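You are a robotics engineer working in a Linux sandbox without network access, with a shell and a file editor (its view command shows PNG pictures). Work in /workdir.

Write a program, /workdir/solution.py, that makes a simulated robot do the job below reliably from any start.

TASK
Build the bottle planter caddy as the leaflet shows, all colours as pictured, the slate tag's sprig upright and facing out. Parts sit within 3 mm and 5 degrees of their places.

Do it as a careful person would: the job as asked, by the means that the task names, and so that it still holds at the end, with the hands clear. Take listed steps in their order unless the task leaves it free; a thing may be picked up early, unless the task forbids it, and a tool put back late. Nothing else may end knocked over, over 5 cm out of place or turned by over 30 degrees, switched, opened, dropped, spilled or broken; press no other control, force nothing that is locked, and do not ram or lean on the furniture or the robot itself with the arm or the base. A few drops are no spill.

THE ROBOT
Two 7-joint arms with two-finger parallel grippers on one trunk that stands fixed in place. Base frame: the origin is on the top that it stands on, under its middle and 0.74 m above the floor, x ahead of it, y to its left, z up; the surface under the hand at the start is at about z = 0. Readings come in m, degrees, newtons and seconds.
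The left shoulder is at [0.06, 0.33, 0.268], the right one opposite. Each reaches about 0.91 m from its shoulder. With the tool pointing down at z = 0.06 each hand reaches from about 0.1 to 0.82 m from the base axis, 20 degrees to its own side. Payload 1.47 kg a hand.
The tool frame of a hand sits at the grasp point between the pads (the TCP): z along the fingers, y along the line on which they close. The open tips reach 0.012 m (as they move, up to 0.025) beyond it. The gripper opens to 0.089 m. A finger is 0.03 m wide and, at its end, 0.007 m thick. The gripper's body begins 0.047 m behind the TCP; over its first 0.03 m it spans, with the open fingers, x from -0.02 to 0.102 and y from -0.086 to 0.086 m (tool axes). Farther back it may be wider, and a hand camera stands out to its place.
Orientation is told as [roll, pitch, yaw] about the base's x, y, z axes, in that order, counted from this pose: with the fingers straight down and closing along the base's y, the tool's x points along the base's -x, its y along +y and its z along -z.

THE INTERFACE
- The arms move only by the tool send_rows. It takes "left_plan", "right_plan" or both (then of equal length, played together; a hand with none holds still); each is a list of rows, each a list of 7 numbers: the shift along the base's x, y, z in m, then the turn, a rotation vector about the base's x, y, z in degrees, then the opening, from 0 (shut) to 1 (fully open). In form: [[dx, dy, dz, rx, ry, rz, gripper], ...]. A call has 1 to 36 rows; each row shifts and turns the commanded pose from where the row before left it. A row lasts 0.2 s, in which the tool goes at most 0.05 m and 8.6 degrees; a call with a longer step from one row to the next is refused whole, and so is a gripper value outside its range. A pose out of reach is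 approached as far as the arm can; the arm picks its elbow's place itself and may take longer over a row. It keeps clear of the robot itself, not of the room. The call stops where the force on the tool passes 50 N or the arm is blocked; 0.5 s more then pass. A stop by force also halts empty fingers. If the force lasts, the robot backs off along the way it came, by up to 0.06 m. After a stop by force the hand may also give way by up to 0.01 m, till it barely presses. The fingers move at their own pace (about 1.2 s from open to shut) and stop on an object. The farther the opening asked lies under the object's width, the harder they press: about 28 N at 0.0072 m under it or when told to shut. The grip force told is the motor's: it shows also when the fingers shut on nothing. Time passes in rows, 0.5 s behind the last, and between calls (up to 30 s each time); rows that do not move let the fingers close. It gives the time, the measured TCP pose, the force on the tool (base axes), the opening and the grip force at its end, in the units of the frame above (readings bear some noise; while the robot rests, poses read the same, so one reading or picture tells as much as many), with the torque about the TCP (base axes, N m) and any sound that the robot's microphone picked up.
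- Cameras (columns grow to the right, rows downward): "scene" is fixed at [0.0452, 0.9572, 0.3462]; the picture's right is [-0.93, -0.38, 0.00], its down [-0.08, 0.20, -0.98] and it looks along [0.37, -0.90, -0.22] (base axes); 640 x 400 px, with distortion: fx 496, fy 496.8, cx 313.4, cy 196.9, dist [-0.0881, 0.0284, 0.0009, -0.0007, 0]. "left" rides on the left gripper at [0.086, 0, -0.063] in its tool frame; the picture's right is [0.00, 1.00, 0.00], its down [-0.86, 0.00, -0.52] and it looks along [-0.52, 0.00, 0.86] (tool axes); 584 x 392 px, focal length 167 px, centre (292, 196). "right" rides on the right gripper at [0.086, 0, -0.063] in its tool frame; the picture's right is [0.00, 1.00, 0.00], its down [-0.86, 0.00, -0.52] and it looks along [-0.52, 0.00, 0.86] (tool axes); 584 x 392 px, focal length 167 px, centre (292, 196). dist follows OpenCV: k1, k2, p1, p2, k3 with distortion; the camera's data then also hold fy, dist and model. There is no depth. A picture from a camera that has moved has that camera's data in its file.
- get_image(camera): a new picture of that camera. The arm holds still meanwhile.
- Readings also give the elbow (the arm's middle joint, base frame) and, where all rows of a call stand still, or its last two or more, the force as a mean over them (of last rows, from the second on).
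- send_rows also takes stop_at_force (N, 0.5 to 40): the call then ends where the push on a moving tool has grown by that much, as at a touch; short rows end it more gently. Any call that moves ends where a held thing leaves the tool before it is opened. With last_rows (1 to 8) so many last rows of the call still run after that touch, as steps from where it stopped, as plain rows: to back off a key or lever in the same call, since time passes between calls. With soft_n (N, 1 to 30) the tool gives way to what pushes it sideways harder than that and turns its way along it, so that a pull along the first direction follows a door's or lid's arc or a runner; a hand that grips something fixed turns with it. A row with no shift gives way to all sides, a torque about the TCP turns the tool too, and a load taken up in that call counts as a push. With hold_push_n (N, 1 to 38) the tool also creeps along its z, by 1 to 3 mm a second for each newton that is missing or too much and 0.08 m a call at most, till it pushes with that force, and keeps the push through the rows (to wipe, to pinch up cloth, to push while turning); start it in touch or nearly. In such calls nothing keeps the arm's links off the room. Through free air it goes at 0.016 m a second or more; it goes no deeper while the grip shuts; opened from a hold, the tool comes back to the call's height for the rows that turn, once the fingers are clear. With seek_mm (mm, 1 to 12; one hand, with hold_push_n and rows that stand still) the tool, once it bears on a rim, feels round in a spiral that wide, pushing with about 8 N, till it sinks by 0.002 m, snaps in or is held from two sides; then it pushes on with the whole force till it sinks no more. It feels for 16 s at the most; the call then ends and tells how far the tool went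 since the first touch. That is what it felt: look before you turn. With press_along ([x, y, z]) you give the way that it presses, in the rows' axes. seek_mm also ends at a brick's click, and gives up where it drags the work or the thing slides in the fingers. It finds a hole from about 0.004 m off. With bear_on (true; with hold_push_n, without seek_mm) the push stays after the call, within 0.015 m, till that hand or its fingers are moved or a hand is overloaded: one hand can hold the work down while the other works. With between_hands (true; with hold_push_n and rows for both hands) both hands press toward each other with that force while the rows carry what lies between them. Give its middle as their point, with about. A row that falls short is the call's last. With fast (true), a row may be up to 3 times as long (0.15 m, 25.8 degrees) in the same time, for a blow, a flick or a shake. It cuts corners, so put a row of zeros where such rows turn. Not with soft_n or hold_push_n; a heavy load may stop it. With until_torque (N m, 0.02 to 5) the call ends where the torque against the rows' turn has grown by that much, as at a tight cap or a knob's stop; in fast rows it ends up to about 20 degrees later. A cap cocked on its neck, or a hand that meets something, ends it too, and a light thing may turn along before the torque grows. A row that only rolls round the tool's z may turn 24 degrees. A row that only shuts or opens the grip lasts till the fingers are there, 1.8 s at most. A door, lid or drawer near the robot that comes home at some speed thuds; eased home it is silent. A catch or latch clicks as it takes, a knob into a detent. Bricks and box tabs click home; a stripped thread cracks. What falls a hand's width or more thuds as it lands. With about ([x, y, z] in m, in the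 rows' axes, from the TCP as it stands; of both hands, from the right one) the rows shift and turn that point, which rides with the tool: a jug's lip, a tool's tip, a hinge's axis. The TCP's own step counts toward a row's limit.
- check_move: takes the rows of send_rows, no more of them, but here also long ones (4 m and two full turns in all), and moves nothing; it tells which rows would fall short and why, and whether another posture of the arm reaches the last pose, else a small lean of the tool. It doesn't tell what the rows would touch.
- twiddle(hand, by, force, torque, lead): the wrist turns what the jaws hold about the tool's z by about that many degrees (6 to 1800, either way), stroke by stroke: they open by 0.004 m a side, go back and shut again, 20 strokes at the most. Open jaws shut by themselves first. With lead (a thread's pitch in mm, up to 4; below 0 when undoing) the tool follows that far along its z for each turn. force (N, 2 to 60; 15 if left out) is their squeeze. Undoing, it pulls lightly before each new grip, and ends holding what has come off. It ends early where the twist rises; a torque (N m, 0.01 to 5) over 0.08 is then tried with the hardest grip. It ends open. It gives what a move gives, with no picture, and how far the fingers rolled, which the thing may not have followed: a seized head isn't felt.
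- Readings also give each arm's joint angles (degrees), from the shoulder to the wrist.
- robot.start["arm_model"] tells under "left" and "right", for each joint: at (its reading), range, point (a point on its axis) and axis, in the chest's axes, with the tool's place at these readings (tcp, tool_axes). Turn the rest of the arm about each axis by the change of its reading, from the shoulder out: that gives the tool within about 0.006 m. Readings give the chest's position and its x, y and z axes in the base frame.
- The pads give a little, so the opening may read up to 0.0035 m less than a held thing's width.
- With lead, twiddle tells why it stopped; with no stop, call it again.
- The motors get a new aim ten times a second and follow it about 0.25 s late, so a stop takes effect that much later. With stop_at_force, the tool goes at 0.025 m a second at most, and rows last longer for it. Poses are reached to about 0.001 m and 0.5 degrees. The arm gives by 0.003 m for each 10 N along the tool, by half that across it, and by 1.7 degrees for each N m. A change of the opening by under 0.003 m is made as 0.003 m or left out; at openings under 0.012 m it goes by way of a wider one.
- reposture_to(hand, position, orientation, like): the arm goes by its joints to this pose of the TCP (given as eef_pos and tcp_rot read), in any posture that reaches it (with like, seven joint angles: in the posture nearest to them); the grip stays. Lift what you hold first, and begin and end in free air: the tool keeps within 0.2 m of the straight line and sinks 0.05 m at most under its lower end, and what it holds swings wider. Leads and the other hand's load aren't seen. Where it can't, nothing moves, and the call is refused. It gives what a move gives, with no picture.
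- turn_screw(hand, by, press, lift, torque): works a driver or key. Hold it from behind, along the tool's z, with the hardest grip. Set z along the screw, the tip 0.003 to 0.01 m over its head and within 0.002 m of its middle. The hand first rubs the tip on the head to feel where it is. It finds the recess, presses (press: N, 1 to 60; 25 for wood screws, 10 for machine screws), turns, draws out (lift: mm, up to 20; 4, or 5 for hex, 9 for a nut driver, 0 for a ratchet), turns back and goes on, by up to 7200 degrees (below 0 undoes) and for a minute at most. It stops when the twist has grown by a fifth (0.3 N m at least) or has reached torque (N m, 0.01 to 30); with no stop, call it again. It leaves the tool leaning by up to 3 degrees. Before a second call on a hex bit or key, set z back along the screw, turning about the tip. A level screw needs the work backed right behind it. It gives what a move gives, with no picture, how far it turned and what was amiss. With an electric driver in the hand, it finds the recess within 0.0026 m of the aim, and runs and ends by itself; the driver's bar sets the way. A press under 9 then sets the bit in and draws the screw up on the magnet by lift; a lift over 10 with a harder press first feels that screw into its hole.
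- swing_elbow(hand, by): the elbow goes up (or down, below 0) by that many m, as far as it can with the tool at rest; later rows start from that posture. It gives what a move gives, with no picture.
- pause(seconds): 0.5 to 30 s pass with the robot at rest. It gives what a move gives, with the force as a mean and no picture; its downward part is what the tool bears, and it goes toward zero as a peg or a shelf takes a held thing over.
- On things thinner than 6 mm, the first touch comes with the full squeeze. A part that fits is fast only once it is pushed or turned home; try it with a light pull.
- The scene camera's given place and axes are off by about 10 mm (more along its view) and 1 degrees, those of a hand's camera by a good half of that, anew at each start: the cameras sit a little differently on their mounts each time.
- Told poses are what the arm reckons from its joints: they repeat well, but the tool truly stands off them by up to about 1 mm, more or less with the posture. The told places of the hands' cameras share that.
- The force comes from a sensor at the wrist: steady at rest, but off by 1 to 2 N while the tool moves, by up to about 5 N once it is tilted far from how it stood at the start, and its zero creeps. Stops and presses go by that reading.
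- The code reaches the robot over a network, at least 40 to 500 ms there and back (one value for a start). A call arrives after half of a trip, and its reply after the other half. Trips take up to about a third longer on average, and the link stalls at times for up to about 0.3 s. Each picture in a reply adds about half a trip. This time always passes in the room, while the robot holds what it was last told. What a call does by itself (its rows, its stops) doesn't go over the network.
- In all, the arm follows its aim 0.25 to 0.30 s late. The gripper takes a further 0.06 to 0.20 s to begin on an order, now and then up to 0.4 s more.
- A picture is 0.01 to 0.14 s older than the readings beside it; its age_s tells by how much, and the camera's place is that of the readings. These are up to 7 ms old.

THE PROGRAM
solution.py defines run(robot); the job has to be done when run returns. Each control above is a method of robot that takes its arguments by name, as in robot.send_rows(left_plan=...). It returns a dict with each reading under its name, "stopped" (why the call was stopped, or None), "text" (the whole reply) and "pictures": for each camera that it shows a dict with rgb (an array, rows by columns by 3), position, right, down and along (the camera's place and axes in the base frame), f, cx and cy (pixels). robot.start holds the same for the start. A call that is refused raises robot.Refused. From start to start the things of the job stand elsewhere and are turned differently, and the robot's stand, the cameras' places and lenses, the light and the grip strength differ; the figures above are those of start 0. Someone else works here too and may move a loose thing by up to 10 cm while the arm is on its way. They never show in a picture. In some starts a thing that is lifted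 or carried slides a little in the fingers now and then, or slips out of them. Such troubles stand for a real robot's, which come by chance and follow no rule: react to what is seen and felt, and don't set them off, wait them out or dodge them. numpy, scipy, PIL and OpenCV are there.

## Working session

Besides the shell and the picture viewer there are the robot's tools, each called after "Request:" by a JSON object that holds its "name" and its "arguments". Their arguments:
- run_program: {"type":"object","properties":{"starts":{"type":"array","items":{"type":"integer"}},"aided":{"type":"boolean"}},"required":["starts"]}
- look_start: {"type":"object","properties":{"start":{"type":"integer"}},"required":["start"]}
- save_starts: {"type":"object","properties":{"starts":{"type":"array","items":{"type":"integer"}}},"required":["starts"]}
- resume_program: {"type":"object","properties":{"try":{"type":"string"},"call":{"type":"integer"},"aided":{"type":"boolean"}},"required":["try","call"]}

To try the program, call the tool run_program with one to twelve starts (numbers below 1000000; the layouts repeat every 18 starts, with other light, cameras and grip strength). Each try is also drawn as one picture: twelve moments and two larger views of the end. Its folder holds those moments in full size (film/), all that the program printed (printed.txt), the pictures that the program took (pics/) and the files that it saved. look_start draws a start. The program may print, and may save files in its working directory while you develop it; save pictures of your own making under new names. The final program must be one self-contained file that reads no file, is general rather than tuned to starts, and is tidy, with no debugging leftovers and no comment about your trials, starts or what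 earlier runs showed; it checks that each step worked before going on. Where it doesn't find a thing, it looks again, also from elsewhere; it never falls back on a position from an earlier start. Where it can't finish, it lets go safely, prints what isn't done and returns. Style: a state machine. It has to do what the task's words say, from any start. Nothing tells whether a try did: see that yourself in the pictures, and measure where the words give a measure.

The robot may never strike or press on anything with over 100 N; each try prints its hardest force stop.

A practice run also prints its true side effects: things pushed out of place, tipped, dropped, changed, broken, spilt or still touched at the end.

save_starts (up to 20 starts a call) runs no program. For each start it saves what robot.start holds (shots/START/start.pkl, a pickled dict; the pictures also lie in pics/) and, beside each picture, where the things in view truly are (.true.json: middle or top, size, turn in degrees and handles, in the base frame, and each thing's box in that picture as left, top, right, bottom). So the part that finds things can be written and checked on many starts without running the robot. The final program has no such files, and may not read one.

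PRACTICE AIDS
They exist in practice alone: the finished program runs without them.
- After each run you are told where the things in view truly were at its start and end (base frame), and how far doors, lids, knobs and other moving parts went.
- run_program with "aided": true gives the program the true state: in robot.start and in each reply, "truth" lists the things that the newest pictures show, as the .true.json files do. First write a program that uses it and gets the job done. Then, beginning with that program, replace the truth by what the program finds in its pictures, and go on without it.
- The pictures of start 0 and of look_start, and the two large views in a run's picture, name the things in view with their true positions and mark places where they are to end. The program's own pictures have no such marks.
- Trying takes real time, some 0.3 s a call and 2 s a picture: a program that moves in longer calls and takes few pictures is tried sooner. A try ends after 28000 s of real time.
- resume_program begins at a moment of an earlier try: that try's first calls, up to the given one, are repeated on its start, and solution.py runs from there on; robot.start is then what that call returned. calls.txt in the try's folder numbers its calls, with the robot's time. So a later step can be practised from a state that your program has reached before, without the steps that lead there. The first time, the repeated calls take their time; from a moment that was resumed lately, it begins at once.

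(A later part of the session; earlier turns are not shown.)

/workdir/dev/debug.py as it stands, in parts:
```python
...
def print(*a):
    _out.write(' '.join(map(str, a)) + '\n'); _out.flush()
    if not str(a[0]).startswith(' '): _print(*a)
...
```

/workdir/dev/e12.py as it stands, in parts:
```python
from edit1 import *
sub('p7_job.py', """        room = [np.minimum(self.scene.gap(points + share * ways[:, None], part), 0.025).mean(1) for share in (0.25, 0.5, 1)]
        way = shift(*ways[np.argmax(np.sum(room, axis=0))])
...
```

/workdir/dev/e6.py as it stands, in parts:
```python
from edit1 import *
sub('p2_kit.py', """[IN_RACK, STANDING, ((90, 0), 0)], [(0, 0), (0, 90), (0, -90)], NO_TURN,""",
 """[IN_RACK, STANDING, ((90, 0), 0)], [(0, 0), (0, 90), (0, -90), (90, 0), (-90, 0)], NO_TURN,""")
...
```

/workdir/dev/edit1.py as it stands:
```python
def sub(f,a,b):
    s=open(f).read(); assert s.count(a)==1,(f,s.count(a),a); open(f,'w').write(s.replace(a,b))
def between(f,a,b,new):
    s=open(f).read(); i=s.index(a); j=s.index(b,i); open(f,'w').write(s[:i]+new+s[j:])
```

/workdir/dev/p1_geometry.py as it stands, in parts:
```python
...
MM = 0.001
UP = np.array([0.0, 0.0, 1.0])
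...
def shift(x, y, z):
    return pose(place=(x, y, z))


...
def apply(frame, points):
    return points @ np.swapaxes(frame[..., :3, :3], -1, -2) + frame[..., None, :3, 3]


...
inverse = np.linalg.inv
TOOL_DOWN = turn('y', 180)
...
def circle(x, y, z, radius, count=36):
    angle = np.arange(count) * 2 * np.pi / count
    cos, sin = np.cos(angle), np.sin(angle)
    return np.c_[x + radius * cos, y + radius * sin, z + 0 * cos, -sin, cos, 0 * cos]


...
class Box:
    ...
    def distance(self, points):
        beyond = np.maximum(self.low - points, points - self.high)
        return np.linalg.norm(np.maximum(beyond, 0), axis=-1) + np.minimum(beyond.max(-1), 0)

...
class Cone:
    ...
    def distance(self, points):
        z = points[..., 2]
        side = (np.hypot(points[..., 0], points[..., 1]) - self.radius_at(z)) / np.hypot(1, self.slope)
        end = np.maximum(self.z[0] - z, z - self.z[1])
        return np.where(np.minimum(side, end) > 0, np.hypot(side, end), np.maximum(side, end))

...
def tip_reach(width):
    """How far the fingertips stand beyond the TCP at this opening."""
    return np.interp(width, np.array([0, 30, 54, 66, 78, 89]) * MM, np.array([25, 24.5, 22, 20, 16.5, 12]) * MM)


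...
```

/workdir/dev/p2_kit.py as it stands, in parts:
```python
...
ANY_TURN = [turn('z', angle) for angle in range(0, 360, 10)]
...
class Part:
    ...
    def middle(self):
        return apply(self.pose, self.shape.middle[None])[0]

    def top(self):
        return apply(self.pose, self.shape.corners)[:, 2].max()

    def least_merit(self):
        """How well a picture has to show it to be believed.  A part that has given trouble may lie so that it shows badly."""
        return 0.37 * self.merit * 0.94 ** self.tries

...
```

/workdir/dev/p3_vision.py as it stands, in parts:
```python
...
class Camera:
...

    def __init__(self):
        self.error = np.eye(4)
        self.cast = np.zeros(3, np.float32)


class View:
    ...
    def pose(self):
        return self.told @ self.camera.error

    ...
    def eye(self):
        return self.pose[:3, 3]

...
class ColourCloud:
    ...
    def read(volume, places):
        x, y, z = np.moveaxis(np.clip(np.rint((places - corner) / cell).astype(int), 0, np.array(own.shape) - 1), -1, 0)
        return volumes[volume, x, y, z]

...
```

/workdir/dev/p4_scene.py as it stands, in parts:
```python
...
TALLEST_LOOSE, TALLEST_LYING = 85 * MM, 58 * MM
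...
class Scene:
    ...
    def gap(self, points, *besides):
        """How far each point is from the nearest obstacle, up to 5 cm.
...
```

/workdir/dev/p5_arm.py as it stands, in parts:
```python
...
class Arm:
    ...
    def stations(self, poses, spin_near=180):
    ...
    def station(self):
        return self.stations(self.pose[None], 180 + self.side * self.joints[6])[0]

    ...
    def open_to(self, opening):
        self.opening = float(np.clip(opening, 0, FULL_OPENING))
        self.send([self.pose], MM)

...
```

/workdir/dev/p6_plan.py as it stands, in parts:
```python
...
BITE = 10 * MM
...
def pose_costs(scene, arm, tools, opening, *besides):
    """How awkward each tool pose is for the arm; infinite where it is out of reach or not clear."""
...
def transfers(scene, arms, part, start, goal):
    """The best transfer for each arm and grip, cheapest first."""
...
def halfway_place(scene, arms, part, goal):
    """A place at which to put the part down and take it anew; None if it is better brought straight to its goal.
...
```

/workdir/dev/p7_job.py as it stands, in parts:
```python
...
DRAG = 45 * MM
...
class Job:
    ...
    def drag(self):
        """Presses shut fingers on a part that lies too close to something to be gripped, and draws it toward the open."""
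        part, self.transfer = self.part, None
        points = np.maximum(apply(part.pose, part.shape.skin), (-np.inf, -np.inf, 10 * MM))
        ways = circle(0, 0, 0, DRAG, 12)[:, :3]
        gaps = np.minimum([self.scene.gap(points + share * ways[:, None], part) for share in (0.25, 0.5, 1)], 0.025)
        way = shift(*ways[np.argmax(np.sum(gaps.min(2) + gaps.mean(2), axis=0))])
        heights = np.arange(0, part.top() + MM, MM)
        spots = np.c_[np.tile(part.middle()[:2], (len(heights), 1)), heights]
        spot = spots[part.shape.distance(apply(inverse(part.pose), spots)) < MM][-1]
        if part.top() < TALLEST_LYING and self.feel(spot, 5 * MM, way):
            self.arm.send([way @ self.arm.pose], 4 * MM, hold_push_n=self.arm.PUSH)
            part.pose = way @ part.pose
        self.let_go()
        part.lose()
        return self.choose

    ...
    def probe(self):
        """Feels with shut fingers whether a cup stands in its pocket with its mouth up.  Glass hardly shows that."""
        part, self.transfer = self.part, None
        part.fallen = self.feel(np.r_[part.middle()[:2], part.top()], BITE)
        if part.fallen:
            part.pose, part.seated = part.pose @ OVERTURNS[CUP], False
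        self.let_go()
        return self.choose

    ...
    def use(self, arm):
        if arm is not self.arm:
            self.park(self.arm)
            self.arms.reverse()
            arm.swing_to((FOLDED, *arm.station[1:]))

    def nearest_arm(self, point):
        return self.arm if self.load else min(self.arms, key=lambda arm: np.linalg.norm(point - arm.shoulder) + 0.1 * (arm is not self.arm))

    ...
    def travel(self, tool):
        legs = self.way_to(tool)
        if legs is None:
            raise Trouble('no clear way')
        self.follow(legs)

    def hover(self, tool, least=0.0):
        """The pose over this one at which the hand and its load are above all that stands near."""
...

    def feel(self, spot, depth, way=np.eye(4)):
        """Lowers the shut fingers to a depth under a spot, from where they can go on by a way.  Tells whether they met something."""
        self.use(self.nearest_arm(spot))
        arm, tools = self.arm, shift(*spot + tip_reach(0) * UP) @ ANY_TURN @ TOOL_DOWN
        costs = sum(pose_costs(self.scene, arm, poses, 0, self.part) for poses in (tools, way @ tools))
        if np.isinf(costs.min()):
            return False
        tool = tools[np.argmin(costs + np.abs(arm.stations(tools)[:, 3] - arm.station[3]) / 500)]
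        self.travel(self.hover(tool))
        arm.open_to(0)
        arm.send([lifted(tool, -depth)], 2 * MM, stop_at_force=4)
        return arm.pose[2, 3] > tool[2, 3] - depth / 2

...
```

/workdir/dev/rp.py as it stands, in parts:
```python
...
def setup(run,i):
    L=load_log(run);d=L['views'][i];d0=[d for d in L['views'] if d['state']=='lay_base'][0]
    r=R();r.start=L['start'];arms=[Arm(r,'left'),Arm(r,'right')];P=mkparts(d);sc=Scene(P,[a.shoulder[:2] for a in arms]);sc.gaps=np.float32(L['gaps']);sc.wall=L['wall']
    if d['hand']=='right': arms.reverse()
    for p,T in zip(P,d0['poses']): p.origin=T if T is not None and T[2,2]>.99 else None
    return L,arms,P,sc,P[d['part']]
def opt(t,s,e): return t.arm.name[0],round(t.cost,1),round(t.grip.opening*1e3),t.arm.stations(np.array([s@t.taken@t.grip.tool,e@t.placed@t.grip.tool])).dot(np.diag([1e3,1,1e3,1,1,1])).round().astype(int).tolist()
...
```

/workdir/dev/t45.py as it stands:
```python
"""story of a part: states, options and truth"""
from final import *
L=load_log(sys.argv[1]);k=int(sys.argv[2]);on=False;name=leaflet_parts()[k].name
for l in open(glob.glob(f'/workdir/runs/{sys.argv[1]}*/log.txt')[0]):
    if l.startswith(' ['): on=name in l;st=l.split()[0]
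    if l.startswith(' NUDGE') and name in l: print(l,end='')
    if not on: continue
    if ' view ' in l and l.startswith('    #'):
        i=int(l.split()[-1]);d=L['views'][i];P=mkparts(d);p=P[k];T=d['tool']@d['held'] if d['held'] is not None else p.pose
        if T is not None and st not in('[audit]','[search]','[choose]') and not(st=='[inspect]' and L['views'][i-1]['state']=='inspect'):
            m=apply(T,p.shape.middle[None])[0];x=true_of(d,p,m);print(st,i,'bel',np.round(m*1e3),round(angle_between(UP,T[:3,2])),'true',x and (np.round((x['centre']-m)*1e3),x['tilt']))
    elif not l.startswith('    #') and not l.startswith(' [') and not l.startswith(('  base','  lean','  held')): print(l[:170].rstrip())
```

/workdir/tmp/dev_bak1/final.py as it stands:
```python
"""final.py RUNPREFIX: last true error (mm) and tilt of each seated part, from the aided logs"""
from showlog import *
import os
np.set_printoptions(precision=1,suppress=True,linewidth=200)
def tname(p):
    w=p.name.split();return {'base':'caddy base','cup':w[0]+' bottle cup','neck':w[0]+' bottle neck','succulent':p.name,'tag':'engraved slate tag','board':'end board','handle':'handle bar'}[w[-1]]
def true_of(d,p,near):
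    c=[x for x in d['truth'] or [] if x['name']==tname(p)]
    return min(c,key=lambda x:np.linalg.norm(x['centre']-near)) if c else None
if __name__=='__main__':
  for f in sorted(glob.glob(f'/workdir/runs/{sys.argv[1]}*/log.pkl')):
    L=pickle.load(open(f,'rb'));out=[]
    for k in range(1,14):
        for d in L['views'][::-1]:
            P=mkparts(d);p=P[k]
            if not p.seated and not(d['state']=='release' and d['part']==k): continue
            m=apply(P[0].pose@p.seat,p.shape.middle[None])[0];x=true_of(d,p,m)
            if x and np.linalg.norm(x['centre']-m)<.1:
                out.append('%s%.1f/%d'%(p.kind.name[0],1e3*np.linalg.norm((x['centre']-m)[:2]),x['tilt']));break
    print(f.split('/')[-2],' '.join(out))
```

```bash
cd /workdir/dev; cp -r . ../tmp/dev_bak7 2>/dev/null; cat > ed.py <<'E'
from edit1 import *
sub('p7_job.py','''        heights = np.arange(0, part.top() + MM, MM)
        spots = np.c_[np.tile(part.middle()[:2], (len(heights), 1)), heights]
        spot = spots[part.shape.distance(apply(inverse(part.pose), spots)) < MM][-1]
        if part.top() < TALLEST_LYING and self.feel(spot, 5 * MM, way):
''','''        length = part.pose[:3, part.shape.extent.argmax()] * part.shape.extent.max()
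        spots = [part.top_over(part.middle() + share * length) for share in (0, 0.2, -0.2, 0.37, -0.37)]
        if part.top() < TALLEST_LYING and self.feel(spots, 5 * MM, way):
''')
sub('p7_job.py','''self.feel(np.r_[part.middle()[:2], part.top()], BITE)''','''self.feel([part.top_over(part.middle())], BITE)''')
between('p7_job.py','''    def feel(self, spot''','''        self.travel(self.hover(tool))
        arm.open_to(0)''','''    def feel(self, spots, depth, way=np.eye(4)):
        """Lowers the shut fingers to a depth under one of some spots, if they can go on from there by a way.

        The first spot is preferred.  Tells whether the fingers met something.
        """
        self.use(self.nearest_arm(spots[0]))
        arm, tools = self.arm, np.concatenate([shift(*spot + tip_reach(0) * UP) @ ANY_TURN @ TOOL_DOWN for spot in spots])
        costs = sum(pose_costs(self.scene, arm, poses, 0, self.part) for poses in (tools, way @ tools))
        if np.isinf(costs.min()):
            return False
        costs += 30 * np.linalg.norm(tools[:, :2, 3] - spots[0][:2], axis=1)
        tool = tools[np.argmin(costs + np.abs(arm.stations(tools)[:, 3] - arm.station[3]) / 500)]
''')
sub('p2_kit.py','''    def least_merit(self):''','''    def top_over(self, point):
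        """The highest point of the part straight over a point within it."""
        column = point + np.arange(0, self.top() + MM, MM)[:, None] * UP
        return column[self.shape.distance(apply(inverse(self.pose), column)) < MM][-1]

    def least_merit(self):''')
E
cat edit1.py; python3 ed.py; grep -n "def feel" -A 22 p7_job.py
cat > t58.py <<'E'
from rp import *
L,arms,P,sc,part=setup(sys.argv[1],int(sys.argv[2]))
for k in range(3):
    points = np.maximum(apply(part.pose, part.shape.skin), (-np.inf, -np.inf, 10 * MM))
    ways = circle(0, 0, 0, DRAG, 12)[:, :3]
    gaps = np.minimum([sc.gap(points + share * ways[:, None], part) for share in (0.25, 0.5, 1)], 0.025)
    way = shift(*ways[np.argmax(np.sum(gaps.min(2) + gaps.mean(2), axis=0))])
    length = part.pose[:3, part.shape.extent.argmax()] * part.shape.extent.max()
    spots = [part.top_over(part.middle() + share * length) for share in (0, 0.2, -0.2, 0.37, -0.37)]
    print('way',(way[:3,3]*1e3).round(),(np.array(spots)*1e3).round().tolist())
    arm=arms[0]
    tools = np.concatenate([shift(*spot + tip_reach(0) * UP) @ ANY_TURN @ TOOL_DOWN for spot in spots])
    costs = sum(pose_costs(sc, arm, poses, 0, part) for poses in (tools, way @ tools))
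    print(costs.reshape(5,-1).min(1).round(1).tolist())
    part.pose=way@part.pose; part.tries=3
    goal=P[0].pose@part.seat
    print('direct',[opt(t,part.pose,goal) for t in transfers(sc,arms,part,part.pose,goal)[:2]])
    h=halfway_place(sc,arms,part,goal);print('halfway',None if h is None else (h[:3,3]*1e3,h[2,2]))
E
python3 t58.py 040_start89 165
```

```text
def sub(f,a,b):
    s=open(f).read(); assert s.count(a)==1,(f,s.count(a),a); open(f,'w').write(s.replace(a,b))
def between(f,a,b,new):
    s=open(f).read(); i=s.index(a); j=s.index(b,i); open(f,'w').write(s[:i]+new+s[j:])
410:    def feel(self, spots, depth, way=np.eye(4)):
411-        """Lowers the shut fingers to a depth under one of some spots, if they can go on from there by a way.
412-
413-        The first spot is preferred.  Tells whether the fingers met something.
414-        """
415-        self.use(self.nearest_arm(spots[0]))
416-        arm, tools = self.arm, np.concatenate([shift(*spot + tip_reach(0) * UP) @ ANY_TURN @ TOOL_DOWN for spot in spots])
417-        costs = sum(pose_costs(self.scene, arm, poses, 0, self.part) for poses in (tools, way @ tools))
418-        if np.isinf(costs.min()):
419-            return False
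420-        costs += 30 * np.linalg.norm(tools[:, :2, 3] - spots[0][:2], axis=1)
421-        tool = tools[np.argmin(costs + np.abs(arm.stations(tools)[:, 3] - arm.station[3]) / 500)]
422-        self.travel(self.hover(tool))
423-        arm.open_to(0)
424-        arm.send([lifted(tool, -depth)], 2 * MM, stop_at_force=4)
425-        return arm.pose[2, 3] > tool[2, 3] - depth / 2
426-
427-    def put_down(self):
428-        """Lowers whatever the hand still holds till it touches, and gives the part up as lost."""
429-        if self.holding():
430-            self.arm.send([lifted(self.arm.pose, -self.arm.pose[2, 3])], 4 * MM, stop_at_force=4)
431-        self.part.pose, self.part.askew = self.arm.pose @ self.held, self.part is not self.base
432-        self.part.lose()
way [ 0. 45.  0.] [[402.0, 292.0, 12.0], [403.0, 333.0, 12.0], [400.0, 251.0, 12.0], [403.0, 368.0, 12.0], [400.0, 216.0, 12.0]]
[inf, inf, inf, 0.0, 17.3]
direct [('l', np.float64(7.1), 60, [[351, 12, 29, 76, -44, 10], [250, -5, 183, 95, 45, 4]]), ('l', np.float64(7.3), 60, [[351, 12, 28, 76, -49, 11], [250, -5, 184, 95, 40, 3]])]
halfway None
way [ 0. 45.  0.] [[402.0, 337.0, 12.0], [403.0, 378.0, 12.0], [400.0, 296.0, 12.0], [403.0, 413.0, 12.0], [400.0, 261.0, 12.0]]
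[inf, 0.0, inf, 0.1, inf]
direct [('l', np.float64(8.4), 60, [[363, 19, 29, 69, -38, 14], [251, 6, 182, 264, -50, 5]]), ('l', np.float64(8.5), 60, [[351, 13, 29, 75, -44, 11], [251, 6, 143, 264, -45, 4]])]
halfway None
way [ -0. -45.   0.] [[402.0, 382.0, 12.0], [403.0, 423.0, 12.0], [400.0, 341.0, 12.0], [403.0, 458.0, 12.0], [400.0, 306.0, 12.0]]
[inf, 0.0, inf, 0.1, inf]
direct [('l', np.float64(7.1), 60, [[351, 12, 29, 76, -44, 10], [250, -5, 183, 95, 45, 4]]), ('l', np.float64(7.3), 60, [[351, 12, 28, 76, -49, 11], [250, -5, 184, 95, 40, 3]])]
halfway None
```

```bash
cd /workdir/dev; cat xresume.py; cat build.py; grep -n "view 16[3-6]" ../runs/040_start89/log.txt; grep -n "^\[" ../runs/040_start89/log.txt | sed -n '/t12[0-9][0-9]/p' | head
```

```text
# ---- development only: go on from a logged view (RESUMES = [(run, view index)]); resume_program at that view's call
def _survey(self):
    best = None
    for run_, i_ in RESUMES:
        L_ = pickle.load(open('/workdir/runs/%s/log.pkl' % run_, 'rb')); d = L_['views'][i_]
        e = np.linalg.norm(next(a for a in self.arms if a.name == d['hand']).pose - d['tool'])
        if best is None or e < best[0]: best = e, run_, i_
    del L_
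    print('resume', best); RESUME = best[1:]
    L = pickle.load(open('/workdir/runs/%s/log.pkl' % RESUME[0], 'rb')); V = L['views']; d = V[RESUME[1]]
    first = next(v for v in V if v['state'] != 'survey')
    for p, T, T0, s, m in zip(self.parts, d['poses'], first['poses'], d['seated'], d['merits']):
        p.pose, p.seated, p.merit, p.origin = T, s, m, T0 if T0 is not None and T0[2, 2] > 0.99 else None
        if T is None:
            p.last_seen, p.fallen, p.tries = next(v['poses'][self.parts.index(p)] for v in V[RESUME[1]::-1] if v['poses'][self.parts.index(p)] is not None).copy(), True, 2
            p.last_seen[:2, 3] = np.mean([v['tool'][:2, 3] for v in V[RESUME[1]:RESUME[1] + 6]], 0); p.askew = True
    self.base.origin = None
    for v in V[:RESUME[1] + 1]:
        a = next(a for a in self.arms if a.name == v['hand']); a.camera.error, a.camera.cast = v['error'], v['cast']
    self.arms.sort(key=lambda a: a.name != d['hand'])
    self.scene.gaps = LOG['gaps'] = np.float32(L['gaps']); self.scene.wall = LOG['wall'] = L['wall']
    return self.choose
Job.survey = _survey
import glob,sys,re,os
D=os.path.dirname(os.path.abspath(__file__))
s=''.join(open(f).read() for f in sorted(glob.glob(D+'/p[0-9]_*.py')))
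if 'final' in sys.argv: s=re.sub(r"(?m)^ *print\('  .*\n",'',s).rstrip()+'\n'
else:
    j=open(D+'/p7_job.py').read();j=j[j.index('# States'):j.index('# Helpers')]
    s+='\nSTATES = %r\n'%re.findall(r'def (\w+)\(self\)',j)+open(D+'/debug.py').read()
for a in sys.argv[1:]:
    if a.endswith('.py'): s+=open(D+'/'+a).read()
    elif '=' in a: s+='\n'+a+'\n'
compile(s,'solution.py','exec');open(D+'/../solution.py','w').write(s);print(len(s.split('\n')),'lines')
1038:    #798 view 163
1042:    #802 view 164
1047:    #807 view 165
1063:    #812 view 166
```

```bash
cd /workdir/dev; sed -n 1040,1056p ../runs/040_start89/log.txt | cut -c1-150; python3 build.py xresume.py "RESUMES=[('040_start89',165)]"
```

```text
    #800 t1236 l n9 d[-0.2  0.3  0.1] r[-0.2  0.  59.8] g89 -> p[309.7 209.6 201. ] w88.8 F[ 0.1 -0.4 -0.3] j[ -7 -43  29 153  21  67  70] 
    #801 reposture_to l -> p[309.1 209.5 201.1] j[ 10 -39  14 154   9  64  81] 
    #802 view 164
    #803 check every row is in reac
    #804 t1240 l n9 d[0.6 0.4 0. ] r[ 0.  -0.2 60.2] g89 -> p[310.7 209.5 200.9] w88.8 F[-0.1 -0.2 -0.3] j[ -4 -42  26 153  19  66 132] 
    #805 reposture_to l -> p[310.8 209.8 200.9] j[ 12 -38  12 154   8  64 142] 
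    #806 t1242 l n1 d[-1.1  0.1 -0.9] r[-0.2  0.1 -0. ] g89 -> p[309.9 209.4 199.9] w88.8 F[ 0.  -0.3 -0.4] j[ 12 -39  12 154   8  64 142] 
    #807 view 165
  base 0.8 [ 0.3  0.1  0.1 -0.   0.   0. ]
  lean green succulent False 1.3
  lean purple succulent False 2.6
  lean yellow succulent False 3.1
 [choose] left end board t1242 real1282
 [plan] left end board t1242 real1282
left end board: no grip serves to fetch it and set it down
  option left 4.5 open 0.066 [[347.0, -13.0, 2.0, 169.0, -91.0, -47.0], [253.0, 1.0, 74.0, 49.0, -15.0, 13.0]]
 [drag] left end board t1242 real1305
2113 lines
```

Request:
{"name": "resume_program", "arguments": {"try": "040_start89", "call": 807, "aided": true}}

```text
start 89: the program ran to its end; ended at 1709 s after 270 calls; force stops 0; side effects: none; picture: runs/041_start89/film.png
truly, at the start (base frame, m): caddy base middle [0.31, 0.21, 0.017], turned -90.0 degrees; green bottle cup middle [0.576, 0.578, 0.035], turned -122.0 degrees; green bottle neck middle [0.193, 0.373, 0.04], turned -54.0 degrees; green succulent middle [0.526, -0.087, 0.031], turned 142.0 degrees; amber bottle cup middle [0.119, 0.466, 0.035], turned 170.0 degrees; amber bottle neck middle [0.402, 0.582, 0.04], turned 9.0 degrees; blue bottle cup middle [0.279, 0.624, 0.035], turned -117.0 degrees; blue bottle neck middle [0.376, 0.402, 0.04], turned 104.0 degrees; yellow succulent middle [0.205, 0.089, 0.031], turned -146.0 degrees; end board middle [0.353, -0.089, 0.115], turned -2.0 degrees; end board middle [0.423, -0.091, 0.115], turned -2.0 degrees; handle bar middle [0.449, 0.193, 0.019], turned 101.0 degrees; engraved slate tag middle [0.283, -0.086, 0.037], turned -92.0 degrees; bottle neck rack middle [0.365, 0.52,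 0.017], turned -90.0 degrees; red lantern pane middle [0.442, -0.208, 0.071], turned -90.0 degrees; green lantern pane middle [0.392, -0.208, 0.071], turned -90.0 degrees
truly, at the end (base frame, m): caddy base middle [0.31, 0.21, 0.017], turned -90.0 degrees; green bottle cup middle [0.318, 0.28, 0.049], turned -162.0 degrees; green bottle neck middle [0.318, 0.28, 0.072], turned -104.0 degrees; green succulent middle [0.319, 0.28, 0.111], turned -97.0 degrees; amber bottle cup middle [0.319, 0.21, 0.049], turned 50.0 degrees; amber bottle neck middle [0.319, 0.21, 0.071], turned -62.0 degrees; purple succulent middle [0.318, 0.21, 0.111], turned -120.0 degrees; blue bottle cup middle [0.318, 0.14, 0.049], turned 153.0 degrees; blue bottle neck middle [0.318, 0.14, 0.072], turned 54.0 degrees; yellow succulent middle [0.318, 0.139, 0.111], turned -126.0 degrees; end board middle [0.31, 0.332, 0.117], turned 90.0 degrees; end board middle [0.31, 0.088, 0.117], turned 90.0 degrees; handle bar middle [0.31, 0.21, 0.207], turned 90.0 degrees; engraved slate tag middle [0.271, 0.211, 0.039], turned -90.0 degrees
truly, parts that move: door lever turns from 0 (shut) to 40 (open) degrees: -0 at the start, -0 to -0 on the way, -0 at the end
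resume (np.float64(0.00022360679774997917), '040_start89', 165)
left end board: no grip serves to fetch it and set it down
handle: it is not where it was
The caddy is built.
sim 1708.5 MB 350 cpu 143 real 2009 views 57
```

View /workdir/runs/041_start89/film.png

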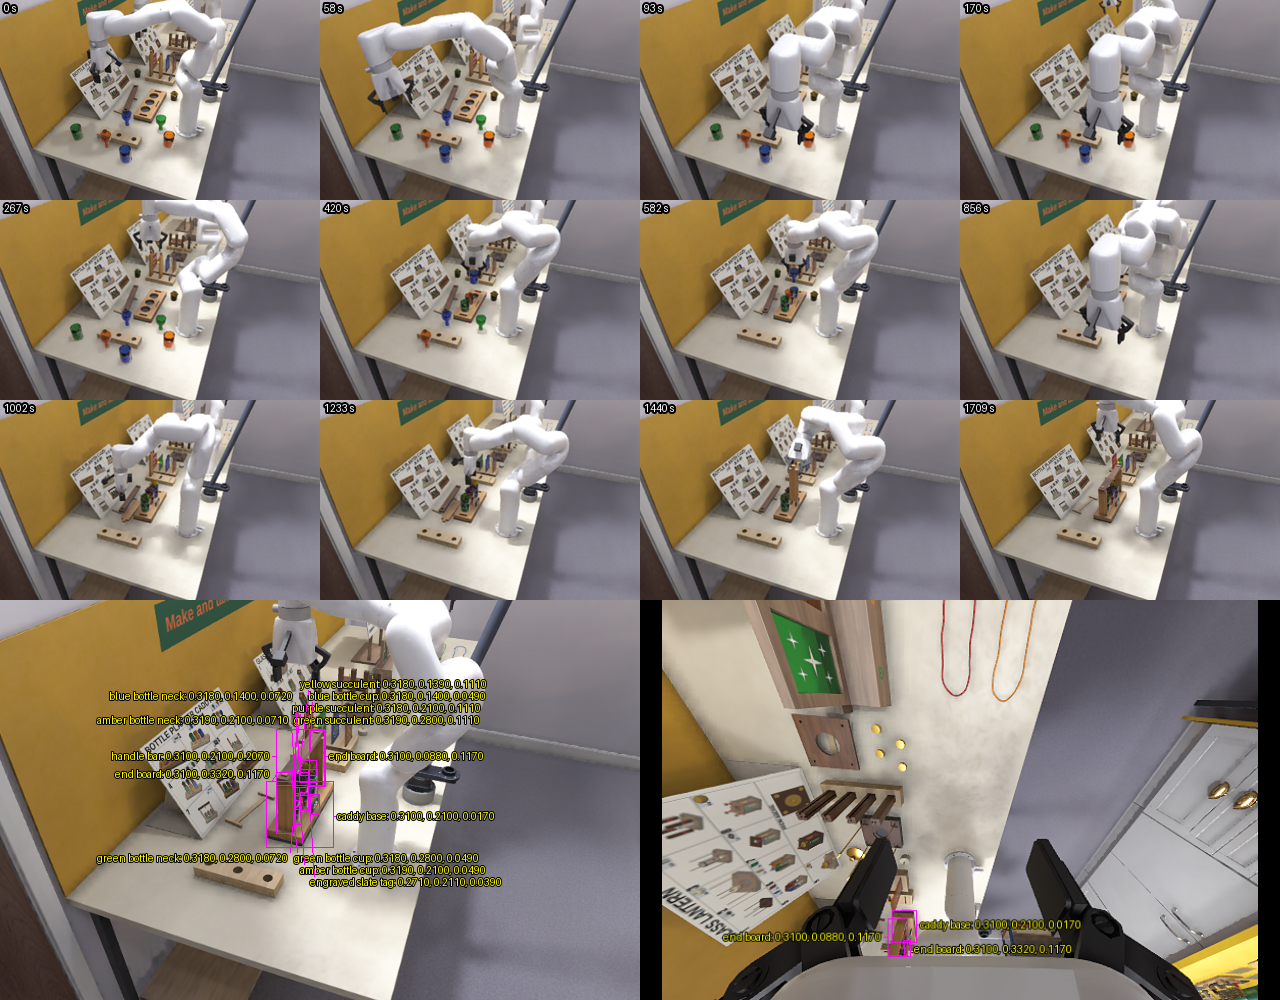

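```bash
cd /workdir/dev; python3 final.py 041; python3 t45.py 041_start89 13 | cut -c1-200 | head -30; python3 t45.py 041_start89 11 | cut -c1-200 | head -30
```

```text
041_start89 c0.1/0 c1.0/0 c0.1/0 n0.1/1 n1.0/0 n0.1/0 s1.1/1 s0.1/1 s1.1/1 t1.0/0 e0.2/0 e0.1/0 h0.1/0
  option left 0.2 open 0.048 [[431.0, -23.0, 40.0, 124.0, -0.0, -0.0], [294.0, -32.0, 227.0, 122.0, 0.0, 0.0]]
[approach] 31 bel [449. 193.  19.] 0 true (array([ 4., -1., -0.]), 0)
  seen handle 0.08 0.6 [ 1.2 -0.8 -0.7]
handle: it is not where it was
  relocate handle 0.6 [(0.49, [452, 192, 18], 0, False), (0.39, [452, 192, 18], 0, True)]
[inspect] 38 bel [453. 192.  18.] 0 true (array([ 0., -0.,  1.]), 0)
  relocate handle 0.6 [(0.56, [452, 192, 18], 1, False), (0.45, [452, 192, 18], 1, True)]
  board 0.59 [0.6 0.7 0.1]
  board 0.61 [-0.2 -0.7 -0. ]
  option left 0.4 open 0.048 [[404.0, -15.0, 40.0, 287.0, 0.0, -1.0], [264.0, -19.0, 227.0, 289.0, 0.0, 0.0]]
[approach] 50 bel [453. 192.  18.] 1 true (array([ 0., -0.,  1.]), 0)
  seen handle 0.57 0.6 [-0.4 -0.6 -1.2]
[grip] 51 bel [452. 192.  17.] 0 true (array([-0.,  0.,  2.]), 0)
[carry] 52 bel [310. 210. 255.] 0 true (array([-0.,  1.,  1.]), 0)
[carry] 53 bel [250. 210. 275.] 0 true (array([-0.,  0.,  1.]), 0)
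[seat] 54 bel [310. 209. 231.] 0 true (array([ 0., -0.,  2.]), 0)
[seat] 55 bel [311. 208. 206.] 0 true (array([ 0., -0.,  1.]), 1)
  seated? 1.9 -0.2
[verify] 56 bel [310. 210. 206.] 0 true (array([-0., -0.,  1.]), 0)
  check handle 1 1.2 0.81 0.7
The caddy is built.
sim 1708.5 MB 350 cpu 143 real 2009 views 57
left end board: no grip serves to fetch it and set it down
  relocate left end board 0.63 [(0.33, [399, 331, 5], 90, False), (0.51, [403, 331, 5], 89, True)]
[inspect] 12 bel [404. 331.   5.] 89 true (array([ 0., -0.,  1.]), 90)
  relocate left end board 0.63 [(0.67, [403, 331, 5], 90, False), (0.54, [403, 331, 5], 90, True)]
  option left 6.7 open 0.06 [[351.0, 11.0, 29.0, 78.0, -44.0, 9.0], [251.0, -5.0, 183.0, 95.0, 45.0, 4.0]]
[approach] 18 bel [404. 331.   6.] 90 true (array([ 0., -0.,  0.]), 90)
  seen left end board 0.68 0.63 [ 0.5 -0.4  0.1]
[grip] 19 bel [405. 331.   5.] 90 true (array([-1.,  0.,  1.]), 90)
[carry] 20 bel [310. 332. 211.] 0 true (array([-1., -1., -1.]), 1)
[carry] 21 bel [248. 331. 230.] 1 true (array([ 1., -1.,  0.]), 1)
[seat] 22 bel [311. 332. 143.] 0 true (array([-1., -1., -1.]), 0)
[seat] 23 bel [310. 332. 117.] 0 true (array([-0., -1., -0.]), 1)
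  seated? 3.0 0.2
[verify] 24 bel [310. 332. 116.] 0 true (array([-0.,  0.,  1.]), 0)
  check left end board 1 1.8 0.75 0.46
```

```bash
cd /workdir/dev; python3 build.py final; cp ../solution.py ../tmp/final_v3.py; cat > unused.py <<'E'
import ast,re,collections
s=open('/workdir/solution.py').read();t=ast.parse(s)
words=collections.Counter(re.findall(r'[A-Za-z_]\w*',re.sub(r'"""(.|\n)*?"""','',s)))
defs=[]
for n in ast.walk(t):
    if isinstance(n,(ast.FunctionDef,ast.ClassDef)): defs.append(n.name)
    if isinstance(n,ast.Name) and isinstance(n.ctx,ast.Store): defs.append(n.id)
    if isinstance(n,ast.Attribute) and isinstance(n.ctx,ast.Store): defs.append(n.attr)
    if isinstance(n,ast.arg): defs.append(n.arg)
    if isinstance(n,ast.alias): defs.append(n.name.split('.')[-1])
c=collections.Counter(defs)
print('unused:',[d for d in c if words[d]<=c[d] and d not in('_','__init__','self')])
for f in ast.walk(t):
    if isinstance(f,ast.FunctionDef):
        st={n.id for n in ast.walk(f) if isinstance(n,ast.Name) and isinstance(n.ctx,ast.Store)}|{a.arg for a in f.args.args}
        ld={n.id for n in ast.walk(f) if isinstance(n,ast.Name) and isinstance(n.ctx,ast.Load)}
        u=st-ld-{'_','self'}
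        if u: print(f.name,u)
import builtins
allst={n.id for n in ast.walk(t) if isinstance(n,ast.Name) and isinstance(n.ctx,ast.Store)}|set(defs)|set(dir(builtins))|{'np','trouble'}
print('undefined',{n.id for n in ast.walk(t) if isinstance(n,ast.Name)}-allst)
print('longest',sorted(map(len,s.split('\n')))[-5:])
E
python3 unused.py; grep -n "print(\|open(\|truth" ../solution.py; cat p3_vision.py | sed -n 1,330p
```

```text
2010 lines
unused: ['numpy']
limbs {'eye'}
undefined set()
longest [138, 139, 140, 140, 141]
1478:                print(f'{self.part.name}: {trouble}')
1482:        print(f'Not done: {", ".join(missing)}.' if missing else 'The caddy is built.')
1542:                    print(f'{part.name}: it leans')
1603:        print(f'{part.name}: no grip serves to fetch it and set it down')
# ------------------------------------------------------------------------------- pictures

MOUNT_ERROR = np.r_[[6 * MM] * 3, np.radians([0.6] * 3)]
LINEAR_LIGHT = np.float32((np.arange(256) / 255) ** 2.2)


class Camera:
    """A hand camera: how it truly sits against its told place, and its colour cast."""

    def __init__(self):
        self.error = np.eye(4)
        self.cast = np.zeros(3, np.float32)


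class View:
    """One picture, with the tool's pose and the fingers' opening when it was taken."""

    def __init__(self, camera, picture, tool, width):
        self.camera, self.rgb, self.tool, self.width = camera, np.uint8(picture['rgb']), tool, width
        axes = Rotation.from_matrix(np.array([picture[key] for key in ('right', 'down', 'along')]).T)
        self.told = pose(axes.as_matrix(), picture['position'])
        self.lens = np.array([[picture['f'], 0, picture['cx'] - 0.5], [0, picture['f'], picture['cy'] - 0.5], [0, 0, 1]])
        self.matched = {}
        self.load = ()

    @property
    def light(self):
        return cv2.LUT(self.rgb, LINEAR_LIGHT)

    @property
    def smooth(self):
        return cv2.GaussianBlur(self.light, (0, 0), 0.7) + np.float32(0.002)

    @property
    def pose(self):
        return self.told @ self.camera.error

    @property
    def eye(self):
        return self.pose[:3, 3]

    def project(self, points):
        """Pixels and depths of points in the base frame."""
        scaled = apply(inverse(self.pose), points) @ self.lens.T
        return scaled[..., :2] / np.maximum(scaled[..., 2:], 0.01), scaled[..., 2]

    def homography(self, origin, across, down):
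        """Maps the cells of a plane, given by its origin and two steps, to pixels."""
        return self.lens @ self.pose[:3, :3].T @ np.array([across, down, origin - self.eye]).T

    def silhouette(self, solids, frame, margin=0, above=-np.inf):
        mask = np.zeros(self.rgb.shape[:2], np.uint8)
        for solid in solids:
            corners = apply(frame, solid.corners)
            pixels, depth = self.project(np.maximum(corners, (-np.inf, -np.inf, above)))
            if depth.max() > 0.02 and corners[:, 2].max() > above:
                cv2.fillConvexPoly(mask, cv2.convexHull(np.int32(pixels * 8)), 1, shift=3)
        return cv2.dilate(mask, np.ones((2 * margin + 1,) * 2, np.uint8)) > 0

    def clear(self, blockers=()):
        """The pixels that neither the gripper, its load nor one of the given parts covers."""
        covered = self.silhouette(fingers(self.width) + HAND_BODY[:1], self.tool, 3)
        for part in (*self.load, *blockers):
            covered |= self.silhouette(part.shape.solids, part.pose, 2)
        return ~covered

    def table_light(self):
        """The log colours of the brighter pixels that lie where the table is."""
        grid = np.mgrid[0.04:0.5:0.01, -0.35:0.35:0.01, 0:1].reshape(3, -1).T + (0, self.eye[1], 0)
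        pixels = self.project(grid)[0]
        colours = np.log(sample(self.smooth, pixels[sample(self.clear(), pixels)]))
        return colours[colours[:, 1] >= np.percentile(colours[:, 1], 55)] if len(colours) else np.zeros((1, 3))

    def likeness(self, colour):
        """How well each pixel matches one of COLOURS, from 0 to 1."""
        if colour not in self.matched:
            self.matched = dict([*self.matched.items()][-1:] + [(colour, self.match(colour))])
        return self.matched[colour]

    def match(self, colour):
        path, half_width, (darkest, brightest) = COLOURS[colour]
        light = self.smooth * np.exp(-self.camera.cast - max(float(np.median(self.table_light()[:, 1])), -1.6))
        peak = np.maximum(np.maximum(light[..., 0], light[..., 1]), light[..., 2])
        red, green, blue = cv2.split(np.log(light + 0.15 * peak[..., None]))
        stray = np.inf
        for (u0, v0), (u1, v1) in zip(path, path[1:]):
            u, v, du, dv = red - green - u0, blue - green - v0, u1 - u0, v1 - v0
            along = np.clip((u * du + v * dv) / (du * du + dv * dv), 0, 1)
            stray = np.minimum(stray, ((u - along * du) ** 2 + (v - along * dv) ** 2) / half_width ** 2)
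        stray += ((np.log(peak) - np.clip(np.log(peak), darkest, brightest)) / 0.3) ** 2
        return 1 / (1 + stray * stray * stray)


def sample(image, pixels):
    """The image's values at the nearest pixels; zero outside it."""
    columns, rows = np.rint(pixels).astype(int).T
    inside = (columns >= 0) & (columns < image.shape[1]) & (rows >= 0) & (rows < image.shape[0])
    values = np.zeros((len(pixels), *image.shape[2:]), image.dtype)
    values[inside] = image[rows[inside], columns[inside]]
    return values


def warp(image, homography, size):
    """Resamples a picture on a plane.  What lies behind the camera comes out as zero."""
    result = cv2.warpPerspective(image, homography, size, flags=cv2.WARP_INVERSE_MAP | cv2.INTER_LINEAR)
    a, b, c = homography[2]
    result[a * np.arange(size[0]) + c < -b * np.arange(size[1])[:, None]] = 0
    return result


def balance_colour(camera, views):
    """Takes the camera's colour cast from the table, which is nearly white."""
    casts = []
    for view in views:
        colours = view.table_light()
        colours = colours[colours.max(1) < -0.05]
        if len(colours) > 50:
            casts.append(np.median(colours - colours[:, 1:2], axis=0))
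    if casts:
        camera.cast = np.median(casts, axis=0).astype(np.float32)


def table_features(view):
    """Distinct spots in a picture that is redrawn as from above: their places, rays and looks."""
    sift, cell, cells = cv2.SIFT_create(900, contrastThreshold=0.015, enable_precise_upscale=True), 2 * MM, 440
    corner = view.eye[:2] - cells * cell / 2
    plane = view.homography(np.r_[corner, 0], (cell, 0, 0), (0, cell, 0))
    free = cv2.erode(np.uint8(view.clear()), np.ones((15, 15)), borderValue=0)
    grey = warp(cv2.cvtColor(view.rgb, cv2.COLOR_RGB2GRAY), plane, (cells, cells))
    keys = list({key.pt: key for key in sift.detect(grey, warp(free, plane, (cells, cells)))}.values())
    for key in keys:
        key.angle = 0
    keys, looks = sift.compute(grey, keys)
    spots = np.array([(*key.pt, 1) for key in keys]).reshape(-1, 3)
    return corner + cell * spots[:, :2], unit(spots @ (inverse(view.lens) @ plane).T), looks


def calibrate_on_features(camera, views):
    """Finds the camera's mounting error at which the rays to matching features meet."""
    matches = []
    for (one, (places, rays, looks)), (other, (other_places, other_rays, other_looks)) in itertools.combinations(
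            [(view, table_features(view)) for view in views], 2):
        baseline = (other.eye - one.eye)[:2]
        if np.linalg.norm(baseline) < 0.4 and min(len(places), len(other_places)) > 10:
            parallax = places[:, None] - other_places
            lengthwise = np.clip(parallax @ baseline / (baseline @ baseline + 1e-9), 0, 0.5)
            plausible = np.linalg.norm(parallax - lengthwise[..., None] * baseline, axis=2) < 0.035
            matches += [(one.told, other.told, rays[pair[0].queryIdx], other_rays[pair[0].trainIdx])
                        for pair in cv2.BFMatcher().knnMatch(looks, other_looks, k=2, mask=np.uint8(plausible))
                        if len(pair) == 2 and pair[0].distance < min(0.6 * pair[1].distance, 200)]
    if len(matches) < 50:
        return
    first, second, first_rays, second_rays = map(np.array, zip(*matches))

    def misses(error, tolerance):
        a, b = first @ nudge(error), second @ nudge(error)
        ray_a, ray_b = np.einsum('nij,nj->ni', a[:, :3, :3], first_rays), np.einsum('nij,nj->ni', b[:, :3, :3], second_rays)
        normal_a, normal_b = (np.cross(b[:, :3, 3] - a[:, :3, 3], ray) for ray in (ray_a, ray_b))
        pixels = views[0].lens[0, 0] * np.sum(normal_a * ray_b, 1) / np.sqrt(np.sum(normal_a ** 2 + normal_b ** 2, 1))
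        return np.r_[pixels / np.hypot(pixels, tolerance), error / MOUNT_ERROR]

    error = np.zeros(6)
    for tolerance in (5, 2, 1, 0.5):
        error = least_squares(misses, error, x_scale=0.01, args=(tolerance,)).x
    camera.error = nudge(error)


# ------------------------------------------------------------------------- finding a part

CELL = 3 * MM
LEAST_MERIT = 0.06
OVERTURNS = {kind: shift(0, 0, height * MM) @ turn('y', 180) for kind, height in ((CUP, 70), (TAG, 50), (BOARD, 185), (HANDLE, 14))}
# Poses that colour alone does not tell apart, by the kind of part and whether it is upright.
DOUBTS = {(BASE, True): [shift(0, 16 * MM, 0) @ turn('z', 180)], (BOARD, True): [turn('z', -20), turn('z', 20)],
          (BOARD, False): [OVERTURNS[BOARD]], (CUP, False): [OVERTURNS[CUP]], (TAG, False): [shift(-25 * MM, 0, 25 * MM) @ turn('y', 90)]}


class Area:
    """A grid of square cells on the table; rows run along x and columns along y."""

    def __init__(self, low, high, cell=CELL):
        self.low, self.cell = np.array(low, float), cell
        self.counts = tuple(int(n) for n in np.ceil((np.array(high) - self.low) / cell))
        self.x, self.y = self.low[:, None, None] + np.indices(self.counts) * cell

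    def picture(self, view, image, height):
        plane = view.homography(np.r_[self.low, height], (0, self.cell, 0), (self.cell, 0, 0))
        return warp(image, plane, self.counts[::-1])

    def points(self, height):
        return np.dstack([self.x, self.y, np.full(self.counts, height)])


class ColourCloud:
    """For each place in an area, the share of the views that show a given colour there.

    Pixels that show a blocker are left out altogether, those that show a screen only for the places behind it.
    """

    def __init__(self, views, colour, area, blockers=(), screens=()):
        self.area, self.screens, self.layers, self.sources = area, screens, {}, []
        for view in views:
            away = np.hypot(area.x - view.eye[0], area.y - view.eye[1]) / view.eye[2]
            if away.min() < 1:
                clear = np.float32(view.clear(blockers))
                self.sources.append((view, np.dstack([view.likeness(colour) * clear, clear]),
                                     np.float32(np.exp(-(away / 0.7) ** 2))[..., None]))

    def layer(self, height):
        key = round(height / (2 * MM))
        if key not in self.layers:
            total = np.zeros((*self.area.counts, 2), np.float32)
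            for view, image, weight in self.sources:
                hidden = [view.silhouette(part.shape.solids, part.pose, above=height) for part in self.screens if part.top() > height]
                total += self.area.picture(view, image * ~np.any(hidden, axis=0)[..., None], key * 2 * MM) * weight
            self.layers[key] = (total[..., 0] / (total[..., 1] + 0.05)) ** 2
        return self.layers[key]


def stencil(kind, frame, height):
    """A kernel for one level of a posed part: positive inside it and negative just outside."""
    reach = np.ceil((kind.shape.size + 15 * MM) / CELL) * CELL
    points = apply(inverse(frame), Area((-reach, -reach), (reach + CELL / 2,) * 2).points(height))
    distance = kind.shape.distance(points)
    inside, outside = distance < 0.5 * MM, (distance > 4 * MM) & (distance < 13 * MM)
    if kind is BASE:
        holes = np.any([np.hypot(points[..., 0] - x, points[..., 1] - y) < 26 * MM for x, y in POCKETS], axis=0)
        inside, outside = inside & ~holes, outside | holes
    return np.float32(inside / max(inside.sum(), 1) - outside / max(outside.sum(), 1))


def proposals(kind, cloud):
    """The poses, best first, at which the part's shape matches the colour cloud."""
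    found = []
    for rest in kind.rests:
        heights = apply(rest, kind.shape.corners)[:, 2]
        top, tall = heights.max() - MM, np.ptp(heights)
        upright = abs(rest[2, 2]) > 0.99
        levels = [top] if tall < 0.04 or rest[2, 2] > 0.99 and kind in (CUP, NECK) else top - tall * np.array([0.15, 0.35, 0.55])
        step = 360 if kind.round and upright else 4 if kind.shape.size > 0.12 else 12
        best, best_yaw = np.full(cloud.area.counts, -1.0), np.zeros(cloud.area.counts)
        for yaw in range(0, 180 if len(kind.twins) == 2 and upright else 360, step):
            frame = turn('z', yaw) @ rest
            score = np.mean([cv2.filter2D(cloud.layer(z), -1, stencil(kind, frame, z), borderType=cv2.BORDER_CONSTANT)
                             for z in levels], axis=0)
            best_yaw[score > best] = yaw
            best = np.maximum(best, score)
        peaks = np.argwhere((best == ndimage.maximum_filter(best, 13)) & (best > 0.06))
        for cell in sorted(map(tuple, peaks), key=lambda cell: -best[cell])[:4]:
            found.append((best[cell], shift(cloud.area.x[cell], cloud.area.y[cell], 0) @ turn('z', best_yaw[cell]) @ rest))
    return [frame for _, frame in sorted(found, key=lambda item: -item[0])]


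def jolts(shape, random, count, size):
    """Random small motions about a shape's middle, each of which moves its ends by about that size."""
    levers = np.maximum(np.roll(shape.extent, 1), np.roll(shape.extent, 2)) / 2
    shifts, turns = random.normal(size=(2, count, 3)) * size
    return shift(*shape.middle) @ stack(Rotation.from_rotvec(0.7 * turns / levers), 0.7 * shifts) @ shift(*-shape.middle)


def tumbled_proposals(part, views, area, known):
    """Poses of any tilt and height at which the part's shape matches the colours: random ones, improved by trial."""
    shape, random = part.shape, np.random.default_rng(0)
    heights = np.arange(0, 0.2 + shape.size / 2, 4 * MM)
    clouds = [ColourCloud(views, colour, area, [other for other in known if other.colour == colour], known * (part.kind is TAG))
              for colour in [part.colour] + ['pot'] * (part.kind is PLANT)]
    own, *pot = (np.pad(np.dstack([cloud.layer(z) for z in heights]), 1) for cloud in clouds)
    volumes = np.array([np.maximum(own, pot[0] / 2), pot[0], np.maximum(own, pot[0])] if pot else [own, own])
    volumes[:-1, :, :, 0] = -1
    cell = np.array([area.cell, area.cell, heights[1]])
    corner = np.r_[area.low, 0] - cell
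    points, normals = shape.surface(120 if shape.size > 0.1 or part.kind is TAG else 70)
    if part.kind is TAG:  # the sprig is not of the slate's colour
        border = np.any(np.abs(points - shape.middle) > (19 * MM, np.inf, 16 * MM), axis=1)
        points, normals = points[border], normals[border]
    in_pot = np.int32((points[:, 2] < POT_HEIGHT) & (part.kind is PLANT))

    def read(volume, places):
        x, y, z = np.moveaxis(np.clip(np.rint((places - corner) / cell).astype(int), 0, np.array(own.shape) - 1), -1, 0)
        return volumes[volume, x, y, z]

    def score(frames):
        sideways = 1.05 - (frames[:, 2, :3] @ normals.T) ** 2
        return (read(in_pot, apply(frames, points - 1.5 * MM * normals)).mean(1)
                - np.average(read(-1, apply(frames, points + 7 * MM * normals)), axis=1, weights=sideways))

    nearness = np.pad(np.exp(-np.hypot(area.x - area.x.mean(), area.y - area.y.mean()) / (np.ptp(area.y) / 5)), 1)
    odds = np.maximum(volumes[-1] - ndimage.uniform_filter(volumes[-1], (31, 31, 1)), 0) ** 1.5 * nearness[..., None] + 1e-12
    seeds = np.array(np.unravel_index(random.choice(odds.size, 2500, p=odds.ravel() / odds.sum()), odds.shape)).T
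    frames = stack(Rotation.random(len(seeds), random), corner + seeds * cell) @ shift(*-shape.middle)
    scores = score(frames)
    for size in np.geomspace(12 * MM + shape.size / 8, 2 * MM, 100):
        trials = frames @ jolts(shape, random, len(frames), size)
        results = score(trials)
        frames[results > scores] = trials[results > scores]
        scores = np.maximum(scores, results)
    marks = apply(frames, shape.middle + np.diag(shape.extent / 2 * ((0, 0, 1) if part.kind.round else 1)))
    found = []
    while len(found) < 24 and scores.max() > 0:
        best = scores.argmax()
        apart = np.linalg.norm(marks - marks[best], axis=2)
        scores *= np.where(apart.max(1) < 13 * MM, 0, np.where(apart.mean(1) < 1.5 * shape.size, 0.9, 1))
        if possible(part, frames[best], known):
            found.append(frames[best])
    return found


# ------------------------------------------------------------------------ measuring a part

def edge_equations(view, clear, shape, frame, window):
    """Looks for each model edge in the picture, within a window across it.

    Returns the edge points, how many pixels each moves across its edge for a shift of the point,
    how many pixels the edge that was found lies off, and how distinct it is (0 to 1).
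    """
    samples = shape.outline(apply(inverse(frame), view.eye[None])[0])
    points, tangents = apply(frame, samples[:, :3]), samples[:, 3:] @ frame[:3, :3].T
    pixels, depth = view.project(points)
    seen = sample(clear, pixels) & (depth > 0.03) & (angle_between(tangents, points - view.eye) % 170 > 10)
    heights = apply(frame, shape.corners)[:, 2]
    if frame[2, 2] > 0.9 and heights.min() > 8 * MM and heights.max() > BASE_TOP + 20 * MM:
        seen &= points[:, 2] > BASE_TOP
    points, tangents, pixels, depth = points[seen], tangents[seen], pixels[seen], depth[seen]
    if not len(points):
        return np.zeros((0, 3)), np.zeros((0, 3)), np.zeros(0), np.zeros(0)
    along = unit(view.project(points + 0.1 * MM * tangents)[0] - pixels)
    across = np.c_[-along[:, 1], along[:, 0]]
    slopes = np.stack([np.sum((view.project(points + 0.01 * MM * axis)[0] - pixels) * across, 1)
                       for axis in np.eye(3)], 1) / (0.01 * MM)
    reach = np.clip(window * np.linalg.norm(slopes, axis=1), 1.2, 14)[:, None]
```

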